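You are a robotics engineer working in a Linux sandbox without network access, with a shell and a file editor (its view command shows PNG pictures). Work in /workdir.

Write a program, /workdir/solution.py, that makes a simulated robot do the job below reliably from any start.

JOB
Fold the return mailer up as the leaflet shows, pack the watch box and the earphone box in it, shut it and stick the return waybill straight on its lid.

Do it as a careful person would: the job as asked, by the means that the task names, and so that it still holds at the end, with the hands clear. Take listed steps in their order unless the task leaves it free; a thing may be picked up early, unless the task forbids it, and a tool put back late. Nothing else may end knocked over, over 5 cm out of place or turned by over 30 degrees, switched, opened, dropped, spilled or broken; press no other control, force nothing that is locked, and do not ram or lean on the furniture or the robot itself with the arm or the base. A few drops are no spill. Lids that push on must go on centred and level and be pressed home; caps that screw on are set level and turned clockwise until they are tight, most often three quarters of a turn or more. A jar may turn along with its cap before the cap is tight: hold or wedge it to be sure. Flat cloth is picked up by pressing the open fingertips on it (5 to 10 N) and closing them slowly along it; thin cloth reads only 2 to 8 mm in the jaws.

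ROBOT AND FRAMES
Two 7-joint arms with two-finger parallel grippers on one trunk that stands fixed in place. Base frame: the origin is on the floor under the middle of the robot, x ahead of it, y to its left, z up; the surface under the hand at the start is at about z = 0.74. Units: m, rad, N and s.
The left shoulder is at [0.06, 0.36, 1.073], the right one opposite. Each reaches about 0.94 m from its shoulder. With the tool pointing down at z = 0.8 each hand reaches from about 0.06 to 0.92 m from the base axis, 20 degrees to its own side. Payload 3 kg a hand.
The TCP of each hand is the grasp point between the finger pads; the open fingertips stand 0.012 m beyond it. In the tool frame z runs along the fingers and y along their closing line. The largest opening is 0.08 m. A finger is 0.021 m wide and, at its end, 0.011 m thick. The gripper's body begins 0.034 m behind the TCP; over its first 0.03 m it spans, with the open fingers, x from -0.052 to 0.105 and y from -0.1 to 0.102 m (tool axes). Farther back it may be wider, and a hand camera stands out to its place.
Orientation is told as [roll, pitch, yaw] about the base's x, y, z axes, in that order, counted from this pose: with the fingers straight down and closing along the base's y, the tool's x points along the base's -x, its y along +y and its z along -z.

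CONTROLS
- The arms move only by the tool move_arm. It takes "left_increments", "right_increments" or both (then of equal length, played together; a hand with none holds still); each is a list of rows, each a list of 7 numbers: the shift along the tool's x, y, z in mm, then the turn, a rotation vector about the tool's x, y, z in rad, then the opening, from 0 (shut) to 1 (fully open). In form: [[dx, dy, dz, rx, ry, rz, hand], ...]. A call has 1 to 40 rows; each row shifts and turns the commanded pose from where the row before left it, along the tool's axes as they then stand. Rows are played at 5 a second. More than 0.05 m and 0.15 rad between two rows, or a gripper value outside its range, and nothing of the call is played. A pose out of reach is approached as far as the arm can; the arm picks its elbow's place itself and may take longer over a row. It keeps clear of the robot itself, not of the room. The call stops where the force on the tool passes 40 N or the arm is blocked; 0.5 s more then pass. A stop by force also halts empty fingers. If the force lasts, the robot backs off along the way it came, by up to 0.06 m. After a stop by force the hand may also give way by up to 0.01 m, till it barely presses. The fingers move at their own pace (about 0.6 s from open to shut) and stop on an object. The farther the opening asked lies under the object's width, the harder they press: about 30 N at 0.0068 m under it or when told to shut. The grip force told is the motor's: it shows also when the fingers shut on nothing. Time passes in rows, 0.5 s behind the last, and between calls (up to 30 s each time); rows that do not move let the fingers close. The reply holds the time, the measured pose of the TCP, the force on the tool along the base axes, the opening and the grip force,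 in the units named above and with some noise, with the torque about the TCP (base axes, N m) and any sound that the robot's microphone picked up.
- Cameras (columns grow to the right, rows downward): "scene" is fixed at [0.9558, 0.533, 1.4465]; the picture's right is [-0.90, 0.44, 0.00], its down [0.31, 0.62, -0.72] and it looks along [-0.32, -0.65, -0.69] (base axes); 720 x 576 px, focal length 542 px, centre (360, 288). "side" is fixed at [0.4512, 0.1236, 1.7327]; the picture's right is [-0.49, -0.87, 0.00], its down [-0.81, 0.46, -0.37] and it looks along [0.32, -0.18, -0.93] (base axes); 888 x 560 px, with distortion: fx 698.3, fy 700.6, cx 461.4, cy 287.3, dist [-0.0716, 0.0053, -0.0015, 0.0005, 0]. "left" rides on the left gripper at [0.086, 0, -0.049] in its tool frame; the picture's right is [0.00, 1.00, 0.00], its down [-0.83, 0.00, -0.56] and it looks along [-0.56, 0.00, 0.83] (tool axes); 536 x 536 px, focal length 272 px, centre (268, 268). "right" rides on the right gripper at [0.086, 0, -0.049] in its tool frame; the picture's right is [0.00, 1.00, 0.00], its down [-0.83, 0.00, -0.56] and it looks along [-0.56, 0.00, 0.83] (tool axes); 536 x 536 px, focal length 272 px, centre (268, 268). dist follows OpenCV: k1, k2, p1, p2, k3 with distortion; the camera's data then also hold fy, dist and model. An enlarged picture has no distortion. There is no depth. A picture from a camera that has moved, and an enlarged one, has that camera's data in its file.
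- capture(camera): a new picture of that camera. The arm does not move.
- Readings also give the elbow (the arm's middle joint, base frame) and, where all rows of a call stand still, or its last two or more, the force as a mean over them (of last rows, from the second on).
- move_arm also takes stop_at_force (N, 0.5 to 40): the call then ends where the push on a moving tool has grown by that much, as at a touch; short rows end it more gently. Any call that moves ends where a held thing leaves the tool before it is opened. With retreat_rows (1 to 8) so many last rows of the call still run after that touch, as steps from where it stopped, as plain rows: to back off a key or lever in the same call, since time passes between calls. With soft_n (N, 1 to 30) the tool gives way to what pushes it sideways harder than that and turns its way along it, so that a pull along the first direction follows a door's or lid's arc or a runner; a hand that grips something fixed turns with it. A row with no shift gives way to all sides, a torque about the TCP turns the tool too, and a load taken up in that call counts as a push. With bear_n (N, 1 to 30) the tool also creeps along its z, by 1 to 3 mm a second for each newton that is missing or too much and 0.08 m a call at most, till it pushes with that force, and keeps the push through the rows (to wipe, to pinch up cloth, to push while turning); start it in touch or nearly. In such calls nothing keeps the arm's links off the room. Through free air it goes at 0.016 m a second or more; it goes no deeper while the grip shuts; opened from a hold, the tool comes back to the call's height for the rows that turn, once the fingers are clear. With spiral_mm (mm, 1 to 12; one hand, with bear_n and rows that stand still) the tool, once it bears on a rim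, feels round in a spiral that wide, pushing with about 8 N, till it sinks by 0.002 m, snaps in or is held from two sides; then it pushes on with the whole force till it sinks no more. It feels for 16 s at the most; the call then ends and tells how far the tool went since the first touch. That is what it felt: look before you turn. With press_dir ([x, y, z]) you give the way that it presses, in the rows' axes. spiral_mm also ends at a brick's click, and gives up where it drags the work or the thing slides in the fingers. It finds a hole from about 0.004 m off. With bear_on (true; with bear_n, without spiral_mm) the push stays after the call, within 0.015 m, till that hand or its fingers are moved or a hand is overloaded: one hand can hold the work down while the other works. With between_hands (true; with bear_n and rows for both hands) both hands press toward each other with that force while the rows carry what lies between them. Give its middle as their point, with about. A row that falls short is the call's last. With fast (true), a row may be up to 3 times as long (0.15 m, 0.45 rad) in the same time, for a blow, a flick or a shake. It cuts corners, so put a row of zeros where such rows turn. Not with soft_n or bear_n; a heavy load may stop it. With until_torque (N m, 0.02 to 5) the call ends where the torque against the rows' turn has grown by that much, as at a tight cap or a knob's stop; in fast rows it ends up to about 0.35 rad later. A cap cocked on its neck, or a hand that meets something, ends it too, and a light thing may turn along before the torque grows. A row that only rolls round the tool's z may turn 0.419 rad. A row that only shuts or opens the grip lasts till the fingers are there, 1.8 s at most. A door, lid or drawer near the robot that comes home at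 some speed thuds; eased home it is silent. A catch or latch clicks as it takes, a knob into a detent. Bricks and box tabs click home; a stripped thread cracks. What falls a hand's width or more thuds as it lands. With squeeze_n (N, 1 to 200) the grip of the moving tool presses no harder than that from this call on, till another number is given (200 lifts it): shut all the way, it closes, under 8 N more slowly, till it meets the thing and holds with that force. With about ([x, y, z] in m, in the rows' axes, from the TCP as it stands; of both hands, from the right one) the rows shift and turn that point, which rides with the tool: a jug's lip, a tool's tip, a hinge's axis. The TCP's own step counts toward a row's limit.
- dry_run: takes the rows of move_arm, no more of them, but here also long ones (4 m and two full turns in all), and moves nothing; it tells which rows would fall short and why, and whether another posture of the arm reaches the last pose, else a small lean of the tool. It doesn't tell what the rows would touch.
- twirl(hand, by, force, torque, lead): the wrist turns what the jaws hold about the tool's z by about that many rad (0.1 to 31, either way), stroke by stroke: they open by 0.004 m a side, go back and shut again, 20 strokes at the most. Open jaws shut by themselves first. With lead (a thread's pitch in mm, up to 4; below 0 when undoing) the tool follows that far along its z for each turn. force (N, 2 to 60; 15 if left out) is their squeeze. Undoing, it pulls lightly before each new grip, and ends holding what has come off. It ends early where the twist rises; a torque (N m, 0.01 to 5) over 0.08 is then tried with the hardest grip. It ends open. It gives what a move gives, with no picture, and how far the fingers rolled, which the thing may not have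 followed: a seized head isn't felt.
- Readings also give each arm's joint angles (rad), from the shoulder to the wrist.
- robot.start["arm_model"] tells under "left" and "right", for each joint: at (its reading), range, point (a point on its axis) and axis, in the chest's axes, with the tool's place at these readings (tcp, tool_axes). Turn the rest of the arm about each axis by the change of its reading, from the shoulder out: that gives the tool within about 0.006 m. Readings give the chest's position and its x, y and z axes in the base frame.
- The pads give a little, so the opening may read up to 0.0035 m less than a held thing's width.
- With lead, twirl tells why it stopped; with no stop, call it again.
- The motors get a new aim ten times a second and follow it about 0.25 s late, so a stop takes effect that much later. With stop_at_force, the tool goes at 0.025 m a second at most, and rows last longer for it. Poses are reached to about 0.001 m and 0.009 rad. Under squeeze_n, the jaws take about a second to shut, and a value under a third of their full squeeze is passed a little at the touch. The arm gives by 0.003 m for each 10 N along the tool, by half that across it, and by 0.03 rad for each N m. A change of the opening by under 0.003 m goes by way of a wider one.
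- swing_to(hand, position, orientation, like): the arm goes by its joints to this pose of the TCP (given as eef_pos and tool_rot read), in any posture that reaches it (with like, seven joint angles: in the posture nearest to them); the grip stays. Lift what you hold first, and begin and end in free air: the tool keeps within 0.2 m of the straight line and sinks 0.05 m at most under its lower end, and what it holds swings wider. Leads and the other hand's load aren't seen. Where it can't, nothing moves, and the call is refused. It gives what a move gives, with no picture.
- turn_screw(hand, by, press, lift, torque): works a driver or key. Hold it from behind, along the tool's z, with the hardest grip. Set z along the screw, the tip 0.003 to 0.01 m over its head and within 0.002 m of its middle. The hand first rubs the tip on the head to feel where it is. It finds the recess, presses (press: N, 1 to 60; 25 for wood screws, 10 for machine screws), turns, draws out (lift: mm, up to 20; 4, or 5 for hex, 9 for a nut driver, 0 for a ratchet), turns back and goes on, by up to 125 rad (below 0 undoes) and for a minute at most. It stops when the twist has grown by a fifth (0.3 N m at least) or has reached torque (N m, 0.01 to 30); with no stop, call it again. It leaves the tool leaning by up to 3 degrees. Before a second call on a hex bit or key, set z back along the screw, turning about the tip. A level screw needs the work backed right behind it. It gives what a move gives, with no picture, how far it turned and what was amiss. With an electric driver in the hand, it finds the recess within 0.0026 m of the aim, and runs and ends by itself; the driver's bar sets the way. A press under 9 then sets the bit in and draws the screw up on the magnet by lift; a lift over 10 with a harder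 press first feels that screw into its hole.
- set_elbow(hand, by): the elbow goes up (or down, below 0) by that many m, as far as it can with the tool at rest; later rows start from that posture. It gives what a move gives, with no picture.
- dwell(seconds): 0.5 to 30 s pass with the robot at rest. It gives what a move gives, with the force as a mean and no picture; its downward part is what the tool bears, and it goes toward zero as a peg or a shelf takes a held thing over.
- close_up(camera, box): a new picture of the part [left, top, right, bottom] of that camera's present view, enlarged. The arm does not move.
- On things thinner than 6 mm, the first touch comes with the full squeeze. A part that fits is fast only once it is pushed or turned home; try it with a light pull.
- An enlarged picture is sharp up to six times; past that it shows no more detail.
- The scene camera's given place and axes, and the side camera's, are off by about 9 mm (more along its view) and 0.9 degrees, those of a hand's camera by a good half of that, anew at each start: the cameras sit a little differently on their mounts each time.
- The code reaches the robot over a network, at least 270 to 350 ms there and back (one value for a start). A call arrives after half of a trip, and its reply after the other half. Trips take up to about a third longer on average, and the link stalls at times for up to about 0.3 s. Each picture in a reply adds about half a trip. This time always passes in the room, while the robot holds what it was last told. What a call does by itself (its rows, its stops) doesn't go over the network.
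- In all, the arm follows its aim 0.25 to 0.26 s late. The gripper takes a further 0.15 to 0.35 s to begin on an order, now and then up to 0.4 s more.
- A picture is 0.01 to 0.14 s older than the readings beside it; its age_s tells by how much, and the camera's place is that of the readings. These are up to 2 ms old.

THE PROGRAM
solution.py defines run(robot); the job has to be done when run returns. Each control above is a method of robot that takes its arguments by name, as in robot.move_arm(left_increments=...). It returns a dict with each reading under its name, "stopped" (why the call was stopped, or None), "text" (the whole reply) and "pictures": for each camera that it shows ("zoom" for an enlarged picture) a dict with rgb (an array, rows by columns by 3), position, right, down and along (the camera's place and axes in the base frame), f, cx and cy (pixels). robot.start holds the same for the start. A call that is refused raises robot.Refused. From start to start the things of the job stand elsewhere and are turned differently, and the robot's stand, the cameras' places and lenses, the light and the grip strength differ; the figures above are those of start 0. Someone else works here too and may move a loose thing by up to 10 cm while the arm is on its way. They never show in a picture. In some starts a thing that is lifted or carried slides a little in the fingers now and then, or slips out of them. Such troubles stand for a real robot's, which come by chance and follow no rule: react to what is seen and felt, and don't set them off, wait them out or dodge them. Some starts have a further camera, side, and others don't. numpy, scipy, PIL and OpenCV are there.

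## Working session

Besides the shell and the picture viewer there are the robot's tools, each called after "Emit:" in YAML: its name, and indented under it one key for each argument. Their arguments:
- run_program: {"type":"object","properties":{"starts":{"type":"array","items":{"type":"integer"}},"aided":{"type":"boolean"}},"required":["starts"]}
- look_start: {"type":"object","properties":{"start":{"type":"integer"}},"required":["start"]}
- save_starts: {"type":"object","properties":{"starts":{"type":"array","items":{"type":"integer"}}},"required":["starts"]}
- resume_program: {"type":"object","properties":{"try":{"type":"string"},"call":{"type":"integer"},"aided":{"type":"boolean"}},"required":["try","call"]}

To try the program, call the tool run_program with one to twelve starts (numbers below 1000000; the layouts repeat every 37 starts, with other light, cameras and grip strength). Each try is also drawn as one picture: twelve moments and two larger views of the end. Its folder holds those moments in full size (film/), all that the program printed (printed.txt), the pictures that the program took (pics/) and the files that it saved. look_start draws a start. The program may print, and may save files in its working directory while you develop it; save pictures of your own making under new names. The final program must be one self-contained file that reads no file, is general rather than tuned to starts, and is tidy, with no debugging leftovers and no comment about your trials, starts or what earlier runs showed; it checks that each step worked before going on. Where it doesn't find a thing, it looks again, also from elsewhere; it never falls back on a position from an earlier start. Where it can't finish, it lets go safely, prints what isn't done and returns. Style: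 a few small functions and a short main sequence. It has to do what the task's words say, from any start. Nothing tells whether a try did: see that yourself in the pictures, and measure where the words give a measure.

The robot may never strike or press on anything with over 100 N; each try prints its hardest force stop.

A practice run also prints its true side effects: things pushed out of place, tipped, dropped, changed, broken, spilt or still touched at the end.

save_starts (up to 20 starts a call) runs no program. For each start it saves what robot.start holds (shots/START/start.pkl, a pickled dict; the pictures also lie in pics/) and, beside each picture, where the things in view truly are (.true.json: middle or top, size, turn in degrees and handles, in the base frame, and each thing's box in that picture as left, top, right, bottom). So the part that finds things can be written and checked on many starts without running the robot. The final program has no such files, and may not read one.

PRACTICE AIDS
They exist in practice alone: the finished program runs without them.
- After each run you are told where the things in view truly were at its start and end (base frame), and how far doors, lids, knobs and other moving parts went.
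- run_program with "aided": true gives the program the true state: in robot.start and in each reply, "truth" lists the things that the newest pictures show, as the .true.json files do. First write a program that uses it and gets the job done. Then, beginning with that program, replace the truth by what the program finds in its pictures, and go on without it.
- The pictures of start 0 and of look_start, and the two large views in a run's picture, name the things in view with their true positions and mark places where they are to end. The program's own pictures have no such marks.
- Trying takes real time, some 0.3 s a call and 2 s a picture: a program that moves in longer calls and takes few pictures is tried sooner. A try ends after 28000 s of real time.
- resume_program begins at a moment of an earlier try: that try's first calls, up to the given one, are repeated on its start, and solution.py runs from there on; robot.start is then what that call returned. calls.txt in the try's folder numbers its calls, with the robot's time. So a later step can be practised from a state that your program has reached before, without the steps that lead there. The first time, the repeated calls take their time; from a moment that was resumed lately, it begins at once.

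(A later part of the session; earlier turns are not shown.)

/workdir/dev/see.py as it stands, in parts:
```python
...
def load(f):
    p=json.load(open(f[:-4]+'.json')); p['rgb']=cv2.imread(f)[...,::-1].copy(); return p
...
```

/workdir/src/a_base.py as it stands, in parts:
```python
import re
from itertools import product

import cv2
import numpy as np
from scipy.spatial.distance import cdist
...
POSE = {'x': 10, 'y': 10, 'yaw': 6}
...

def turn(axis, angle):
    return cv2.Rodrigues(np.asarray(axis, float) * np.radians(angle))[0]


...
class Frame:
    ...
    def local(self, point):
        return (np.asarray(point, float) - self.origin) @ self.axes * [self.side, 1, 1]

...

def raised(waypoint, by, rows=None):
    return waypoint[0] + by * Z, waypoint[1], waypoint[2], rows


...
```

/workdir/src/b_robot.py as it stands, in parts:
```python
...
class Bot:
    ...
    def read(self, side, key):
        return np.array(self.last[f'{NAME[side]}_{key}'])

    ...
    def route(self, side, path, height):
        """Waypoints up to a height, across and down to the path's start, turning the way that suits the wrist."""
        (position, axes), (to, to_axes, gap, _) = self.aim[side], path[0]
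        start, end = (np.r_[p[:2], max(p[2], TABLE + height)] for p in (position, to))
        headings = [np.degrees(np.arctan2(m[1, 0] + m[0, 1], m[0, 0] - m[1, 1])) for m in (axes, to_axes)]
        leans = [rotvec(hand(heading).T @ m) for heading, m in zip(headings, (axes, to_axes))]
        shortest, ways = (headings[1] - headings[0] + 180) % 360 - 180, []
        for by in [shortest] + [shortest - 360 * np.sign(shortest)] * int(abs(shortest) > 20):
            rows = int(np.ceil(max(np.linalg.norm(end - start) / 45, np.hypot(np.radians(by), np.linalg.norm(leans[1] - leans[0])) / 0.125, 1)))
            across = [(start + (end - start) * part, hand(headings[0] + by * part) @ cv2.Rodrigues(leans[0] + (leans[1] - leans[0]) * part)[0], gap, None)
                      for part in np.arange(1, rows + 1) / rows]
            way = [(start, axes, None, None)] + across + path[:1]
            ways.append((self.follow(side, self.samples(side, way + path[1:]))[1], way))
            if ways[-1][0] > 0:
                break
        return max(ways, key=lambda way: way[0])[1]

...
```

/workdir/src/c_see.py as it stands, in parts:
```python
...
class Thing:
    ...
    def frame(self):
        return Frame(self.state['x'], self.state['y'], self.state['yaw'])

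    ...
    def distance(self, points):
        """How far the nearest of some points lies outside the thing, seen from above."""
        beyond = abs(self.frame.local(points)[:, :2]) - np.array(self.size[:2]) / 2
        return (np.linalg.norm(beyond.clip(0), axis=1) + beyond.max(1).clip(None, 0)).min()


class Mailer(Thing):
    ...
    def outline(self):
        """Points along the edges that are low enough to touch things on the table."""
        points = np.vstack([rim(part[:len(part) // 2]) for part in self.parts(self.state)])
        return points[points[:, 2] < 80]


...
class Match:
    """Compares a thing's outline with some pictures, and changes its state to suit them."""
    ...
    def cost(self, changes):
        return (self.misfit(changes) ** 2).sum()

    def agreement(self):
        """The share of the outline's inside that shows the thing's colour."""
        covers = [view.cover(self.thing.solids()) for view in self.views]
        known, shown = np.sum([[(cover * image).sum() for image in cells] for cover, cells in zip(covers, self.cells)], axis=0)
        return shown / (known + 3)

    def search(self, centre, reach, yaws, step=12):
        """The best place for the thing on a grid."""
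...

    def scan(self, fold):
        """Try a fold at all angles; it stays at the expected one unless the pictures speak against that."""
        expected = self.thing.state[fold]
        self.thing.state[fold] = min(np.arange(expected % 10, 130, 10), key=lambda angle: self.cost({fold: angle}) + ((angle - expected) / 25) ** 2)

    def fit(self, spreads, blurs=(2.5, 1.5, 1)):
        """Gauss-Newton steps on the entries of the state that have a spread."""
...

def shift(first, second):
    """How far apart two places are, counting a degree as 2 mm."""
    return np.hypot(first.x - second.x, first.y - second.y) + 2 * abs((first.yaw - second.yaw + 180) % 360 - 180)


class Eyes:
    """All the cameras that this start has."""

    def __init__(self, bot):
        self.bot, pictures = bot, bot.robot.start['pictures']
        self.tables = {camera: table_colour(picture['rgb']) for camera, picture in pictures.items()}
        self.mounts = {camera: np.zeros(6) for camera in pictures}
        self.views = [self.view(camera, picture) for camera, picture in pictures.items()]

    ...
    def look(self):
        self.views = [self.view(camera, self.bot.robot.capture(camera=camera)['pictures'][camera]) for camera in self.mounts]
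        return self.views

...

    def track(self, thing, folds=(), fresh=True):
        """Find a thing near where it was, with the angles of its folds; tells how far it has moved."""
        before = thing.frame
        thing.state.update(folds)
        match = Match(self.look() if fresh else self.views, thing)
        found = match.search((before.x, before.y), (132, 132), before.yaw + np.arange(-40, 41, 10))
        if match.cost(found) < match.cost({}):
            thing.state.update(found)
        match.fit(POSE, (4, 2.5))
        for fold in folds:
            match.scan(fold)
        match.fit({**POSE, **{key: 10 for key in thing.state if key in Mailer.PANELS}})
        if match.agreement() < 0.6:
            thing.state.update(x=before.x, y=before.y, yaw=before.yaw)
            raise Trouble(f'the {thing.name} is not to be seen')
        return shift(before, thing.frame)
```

View /workdir/start0/pics/000_scene.png

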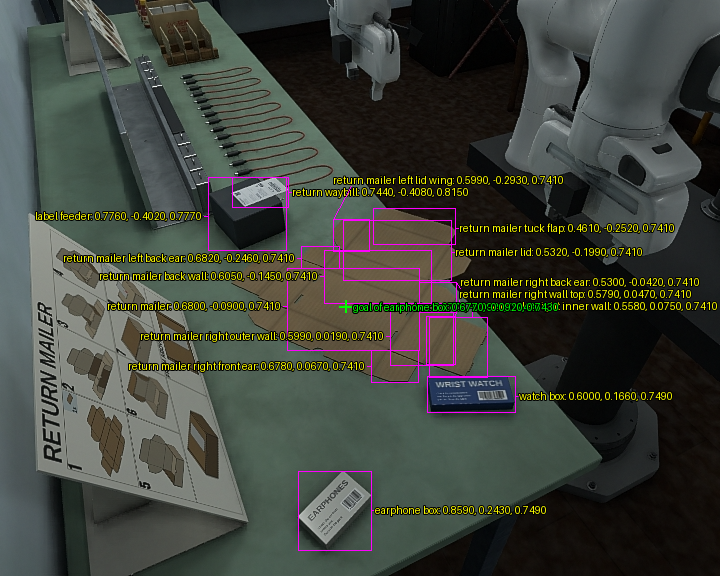

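```bash
cd /workdir; cp -r src bak/src_1340; python3 - <<'EOF'
import re
s=open('src/a_base.py').read()
s=s.replace("import re\nfrom itertools import product\n","import re\nfrom contextlib import suppress\nfrom functools import partial\nfrom itertools import product\n")
s=s.replace('''def turn(axis, angle):''','''def wrap(angle):
    return (angle + 180) % 360 - 180


def turn(axis, angle):''')
s=s.replace('''def raised(waypoint''','''def shift(first, second):
    """How far apart two places are, counting a degree as 2 mm."""
    return np.hypot(first.x - second.x, first.y - second.y) + 2 * abs(wrap(first.yaw - second.yaw))


def raised(waypoint''')
open('src/a_base.py','w').write(s)
s=open('src/b_robot.py').read()
s=s.replace("(headings[1] - headings[0] + 180) % 360 - 180, []","wrap(headings[1] - headings[0]), []")
open('src/b_robot.py','w').write(s)
s=open('src/c_see.py').read()
s=s.replace('''        beyond = abs(self.frame.local(points)[:, :2]) - np.array(self.size[:2]) / 2
        return (np.linalg.norm(beyond.clip(0), axis=1) + beyond.max(1).clip(None, 0)).min()
''','''        beyond = abs(self.frame.local(points)[..., :2]) - np.array(self.size[:2]) / 2
        return (np.linalg.norm(beyond.clip(0), axis=-1) + beyond.max(-1).clip(None, 0)).min(-1)

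    def put(self, frame):
        self.state.update(x=frame.x, y=frame.y, yaw=frame.yaw)
''')
s=s.replace("        return points[points[:, 2] < 80]","        return np.unique(points[points[:, 2] < 80].round(), axis=0)")
s=s[:s.index("def shift(first")]+s[s.index("class Eyes:"):]
s=s.replace('''    def scan(self, fold):''','''    def settle(self, reach, turns, step=12):
        """Move the thing to the best place around its last one."""
        place = self.thing.frame
        found = self.search((place.x, place.y), reach, place.yaw + np.array(turns), step)
        if self.cost(found) < self.cost({}):
            self.thing.state.update(found)
        self.fit(POSE, (4, 2.5, 1.5))

    def scan(self, fold):''')
s=s[:s.index("    def track(self, thing")]+'''    def track(self, thing, folds=()):
        """Find a thing in the newest pictures, with the angles of its folds; tells whether it is there."""
        before, match = dict(thing.state), Match(self.views, thing)
        thing.state.update(folds)
        for reach, turns, step in (((132, 132), range(-40, 41, 10), 12), ((330, 600), range(-90, 90, 15), 15)):
            match.settle(reach, turns, step)
            if match.cost(before) < match.cost({}):
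                thing.state.update(before)
            for fold in folds:
                match.scan(fold)
            match.fit({**POSE, **{key: 10 for key in thing.state if key in Mailer.PANELS}})
            if match.agreement() > 0.6:
                return True
            thing.state.update(before)
        return False

    def moved(self, thing):
        """Whether new pictures show a thing away from where it was."""
        before, place = dict(thing.state), thing.frame
        Match(self.look(), thing).settle((132, 132), range(-40, 41, 10))
        distance = shift(place, thing.frame)
        thing.state.update(before)
        return distance > 12
'''
open('src/c_see.py','w').write(s)
EOF
cat dev/states.py; sed -n 1,60p dev/g.py; python3 - <<'EOF'
import json,glob
T={}
for f in glob.glob('/workdir/shots/17/pics/*.true.json'):
    d=json.load(open(f))
    for t in d['things']: T[t['name']]=t
for k,t in T.items(): print(k,{a:b for a,b in t.items() if a not in('name','box')})
EOF
```

```text
def B(**k): return [dict(dict(back=b,front=88),**k) for b in (74,82,90)]
STATES={('overbend_back_wall',0):[dict(front=68,back=b) for b in (28,40)],
('fold_ears',0):B(),('fold_ears',1):B(Rbear=45),('fold_ears',2):B(Rbear=45,Rfear=84),
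('raise_side_wall',0):B(Rbear=75,Rfear=84),('nudge_back_wall',0):[dict(back=b,front=88,Rbear=80,Rfear=84,Router=42) for b in (66,80)],
('roll_side_wall',0):B(Rbear=80,Rfear=84,Router=42)}

TRAY=dict(back=86,front=88.5,fear=90,bear=90,outer=90,top=81,inner=98)
STATES.update({('pack',n):[TRAY] for n in range(2)}); STATES.update({('fold_tuck',0):[TRAY],('fold_wing',0):[dict(TRAY,tuck=50)],('shut_lid',0):[dict(TRAY,tuck=50,wing=95)]})
import sys; sys.path.insert(0,'/workdir/dev')
from fake import *
from solution import *
def mirror(P): return [(-x,y) for x,y in P][::-1]
def sym(P): return P+mirror(P)
PAN={'base':(None,None,None,sym([(103.3,-61.5),(103.3,61.5)])),
 'front':('base',(0,-61.5),(-1,0),sym([(100,-124.4),(100,-61.5)])),
 'back':('base',(0,61.5),(1,0),sym([(100,61.5),(100,124.4)])),
 'lid':('back',(0,124.4),(1,0),sym([(92,124.4),(92,244.5)])),
 'tuck':('lid',(0,244.5),(1,0),sym([(87.5,244.5),(87.5,280),(81,295),(66,302)]))}
ear=[(100,64.5),(153,64.5),(157,68.5),(157,106.5),(132,120),(100,122.5)]
for n,par,x,P in (('bear','back',100,ear),('fear','front',100,[(x,-y) for x,y in ear][::-1]),
   ('wing','lid',92,[(92,127),(100,128),(110,133),(118,139),(128,151),(137,164),(146,177.5),(146,218.5),(92,238)]),
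   ('outer','base',103.3,[(103.3,-63.5),(166.3,-63.5),(166.3,63.5),(103.3,63.5)]),
   ('top','outer',166.3,[(166.3,-59.3),(173.1,-59.3),(173.1,59.3),(166.3,59.3)]),
   ('inner','top',173.1,[(173.1,-59.3),(234,-56.3),(234,56.3),(173.1,59.3)])):
    for s,k in ((1,'R'),(-1,'L')):
        PAN[k+n]=(par if par in PAN else k+par,(s*x,0),(0,-s),P if s>0 else mirror(P))
def panels(A):
    T={}
    for n,(par,piv,ax,P) in PAN.items():
        if par is None: T[n]=(np.eye(3),np.array([0,0,1.5+A.get('z',0)])); continue
        R,t=T[par]; Q=S.turn([*ax,0],A.get(n,A.get(n[1:],0))); p=np.array([*piv,0])
        T[n]=(R@Q,t+R@(p-Q@p))
    return T
def box(x,y,z,d=5):
    g=[np.linspace(a,b,int(abs(b-a)/d)+2) for a,b in (x,y,z)]
    P=np.array(np.meshgrid(*g,indexing='ij')).reshape(3,-1).T
    m=np.zeros(len(P),bool)
    for i in range(3): m|=(P[:,i]==g[i][0])|(P[:,i]==g[i][-1])
    return P[m]
def hand_parts(g):
    o={}; w=g/2
    for s,k in ((1,'f+'),(-1,'f-')):
        o[k]=np.array([(x,s*(w+t),z) for z in np.linspace(12,-34,17) for x in (-10,-5,0,5,10) for t in (0,11+max(0,-z+2)*15/36)])
    o['body']=np.vstack([box((-19,19),(-100,100),(-34,-100)),box((-31,31),(-100,100),(-62,-95))])
    o['block']=box((-52,-28),(-20,20),(-40,-85)); o['cam']=np.vstack([box((76,108),(-20,20),(-40,-76)),box((30,80),(-8,8),(-68,-92))])
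    o['wrist']=np.array([(50*np.cos(a),50*np.sin(a),z) for a in np.arange(0,6.28,.15) for z in range(-290,-105,8)])
    return o
def pdist(P,T,n):
    R,t=T[n]; L=(P-t)@R; V=np.array(PAN[n][3],float); E=np.roll(V,-1,0)-V
    D=L[:,None,:2]-V; u=np.clip((D*E).sum(2)/(E*E).sum(1),0,1)
    d=np.linalg.norm(D-u[...,None]*E,axis=2).min(1); ins=((E[:,0]*D[...,1]-E[:,1]*D[...,0])>=0).all(1)
    return np.hypot(np.where(ins,0,d),np.maximum(abs(L[:,2])-1.5,0))

class F0(S.Frame):
    def __init__(s,side=RIGHT): S.Frame.__init__(s,0,0,0,side,0)
M0=F0()
def L0(): return F0(LEFT)
def placed(w): return {k:w[0]+P@w[1].T for k,P in hand_parts(w[2]).items()}
def clear(w,A,lim=8):
    T=panels(A); out=[]
    for k,P in placed(w).items():
        for n in PAN:
            d=pdist(P,T,n).min()
            if d<(lim if k[0]!='f' else 3): out.append(f'{k}/{n}:{d:.0f}')
        if P[:,2].min()<lim and k[0]!='f' or P[:,2].min()<1: out.append(f'{k}/table:{P[:,2].min():.0f}')
    return ' '.join(out)
def hgap(a,b):
    from scipy.spatial import cKDTree
return mailer {'centre': [0.496, -0.049, 0.741], 'size': [0.206, 0.123, 0.003], 'yaw': -85.0, 'tilt': 0, 'foot_top_z': [0.74, 0.743]}
watch box {'centre': [0.57, 0.255, 0.749], 'size': [0.125, 0.05, 0.019], 'yaw': -16.0, 'tilt': 0, 'foot_top_z': [0.74, 0.759]}
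return mailer inside {'top': [0.5, -0.049, 0.743], 'size': [0.162, 0.096], 'yaw': -85.0}
earphone box {'centre': [0.752, 0.164, 0.749], 'size': [0.085, 0.052, 0.018], 'yaw': -120.0, 'tilt': 0, 'foot_top_z': [0.74, 0.758]}
return waybill {'centre': [0.515, -0.358, 0.815], 'size': [0.06, 0.102, 0.0], 'yaw': -88.0, 'tilt': 0, 'foot_top_z': [0.814, 0.816]}
return mailer left back ear {'centre': [0.576, 0.086, 0.741], 'handles': [[0.57, 0.108, 0.741]], 'moves': 'turns', 'axis': [1.0, 0.09, 0.0], 'pivot': [0.58, 0.059, 0.741], 'now': 0.0, 'shut_open': [90.0, 0.0]}
return mailer left lid wing {'centre': [0.67, 0.083, 0.741], 'handles': [[0.681, 0.106, 0.741]], 'moves': 'turns', 'axis': [1.0, 0.09, 0.0], 'pivot': [0.67, 0.059, 0.741], 'now': 0.0, 'shut_open': [90.0, 0.0]}
return mailer left inner wall {'centre': [0.477, 0.154, 0.741], 'handles': [[0.475, 0.178, 0.741]], 'moves': 'turns', 'axis': [1.0, 0.09, 0.0], 'pivot': [0.48, 0.124, 0.741], 'now': 0.0, 'shut_open': [90.0, 0.0]}
return mailer left wall top {'centre': [0.48, 0.12, 0.741], 'moves': 'turns', 'axis': [1.0, 0.09, 0.0], 'pivot': [0.481, 0.117, 0.741], 'now': 0.0, 'shut_open': [90.0, 0.0]}
return mailer left outer wall {'centre': [0.484, 0.086, 0.741], 'moves': 'turns', 'axis': [1.0, 0.09, 0.0], 'pivot': [0.487, 0.054, 0.741], 'now': 0.0, 'shut_open': [90.0, 0.0]}
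label feeder {'centre': [0.547, -0.357, 0.777], 'size': [0.12, 0.118, 0.075], 'yaw': -88.0, 'tilt': 0, 'foot_top_z': [0.74, 0.815]}
return mailer right inner wall {'centre': [0.514, -0.252, 0.741], 'handles': [[0.516, -0.275, 0.741]], 'moves': 'turns', 'axis': [-1.0, -0.09, 0.0], 'pivot': [0.511, -0.221, 0.741], 'now': 0.0, 'shut_open': [90.0, 0.0]}
return mailer right wall top {'centre': [0.511, -0.218, 0.741], 'moves': 'turns', 'axis': [-1.0, -0.09, 0.0], 'pivot': [0.511, -0.214, 0.741], 'now': 0.0, 'shut_open': [90.0, 0.0]}
return mailer lid {'centre': [0.68, -0.032, 0.741], 'moves': 'turns', 'axis': [0.09, -1.0, 0.0], 'pivot': [0.62, -0.038, 0.741], 'now': -0.0, 'shut_open': [90.0, 0.0]}
return mailer right outer wall {'centre': [0.508, -0.183, 0.741], 'moves': 'turns', 'axis': [-1.0, -0.09, 0.0], 'pivot': [0.505, -0.152, 0.741], 'now': 0.0, 'shut_open': [90.0, 0.0]}
return mailer back wall {'centre': [0.589, -0.04, 0.741], 'moves': 'turns', 'axis': [0.09, -1.0, 0.0], 'pivot': [0.557, -0.043, 0.741], 'now': -0.0, 'shut_open': [90.0, 0.0]}
```

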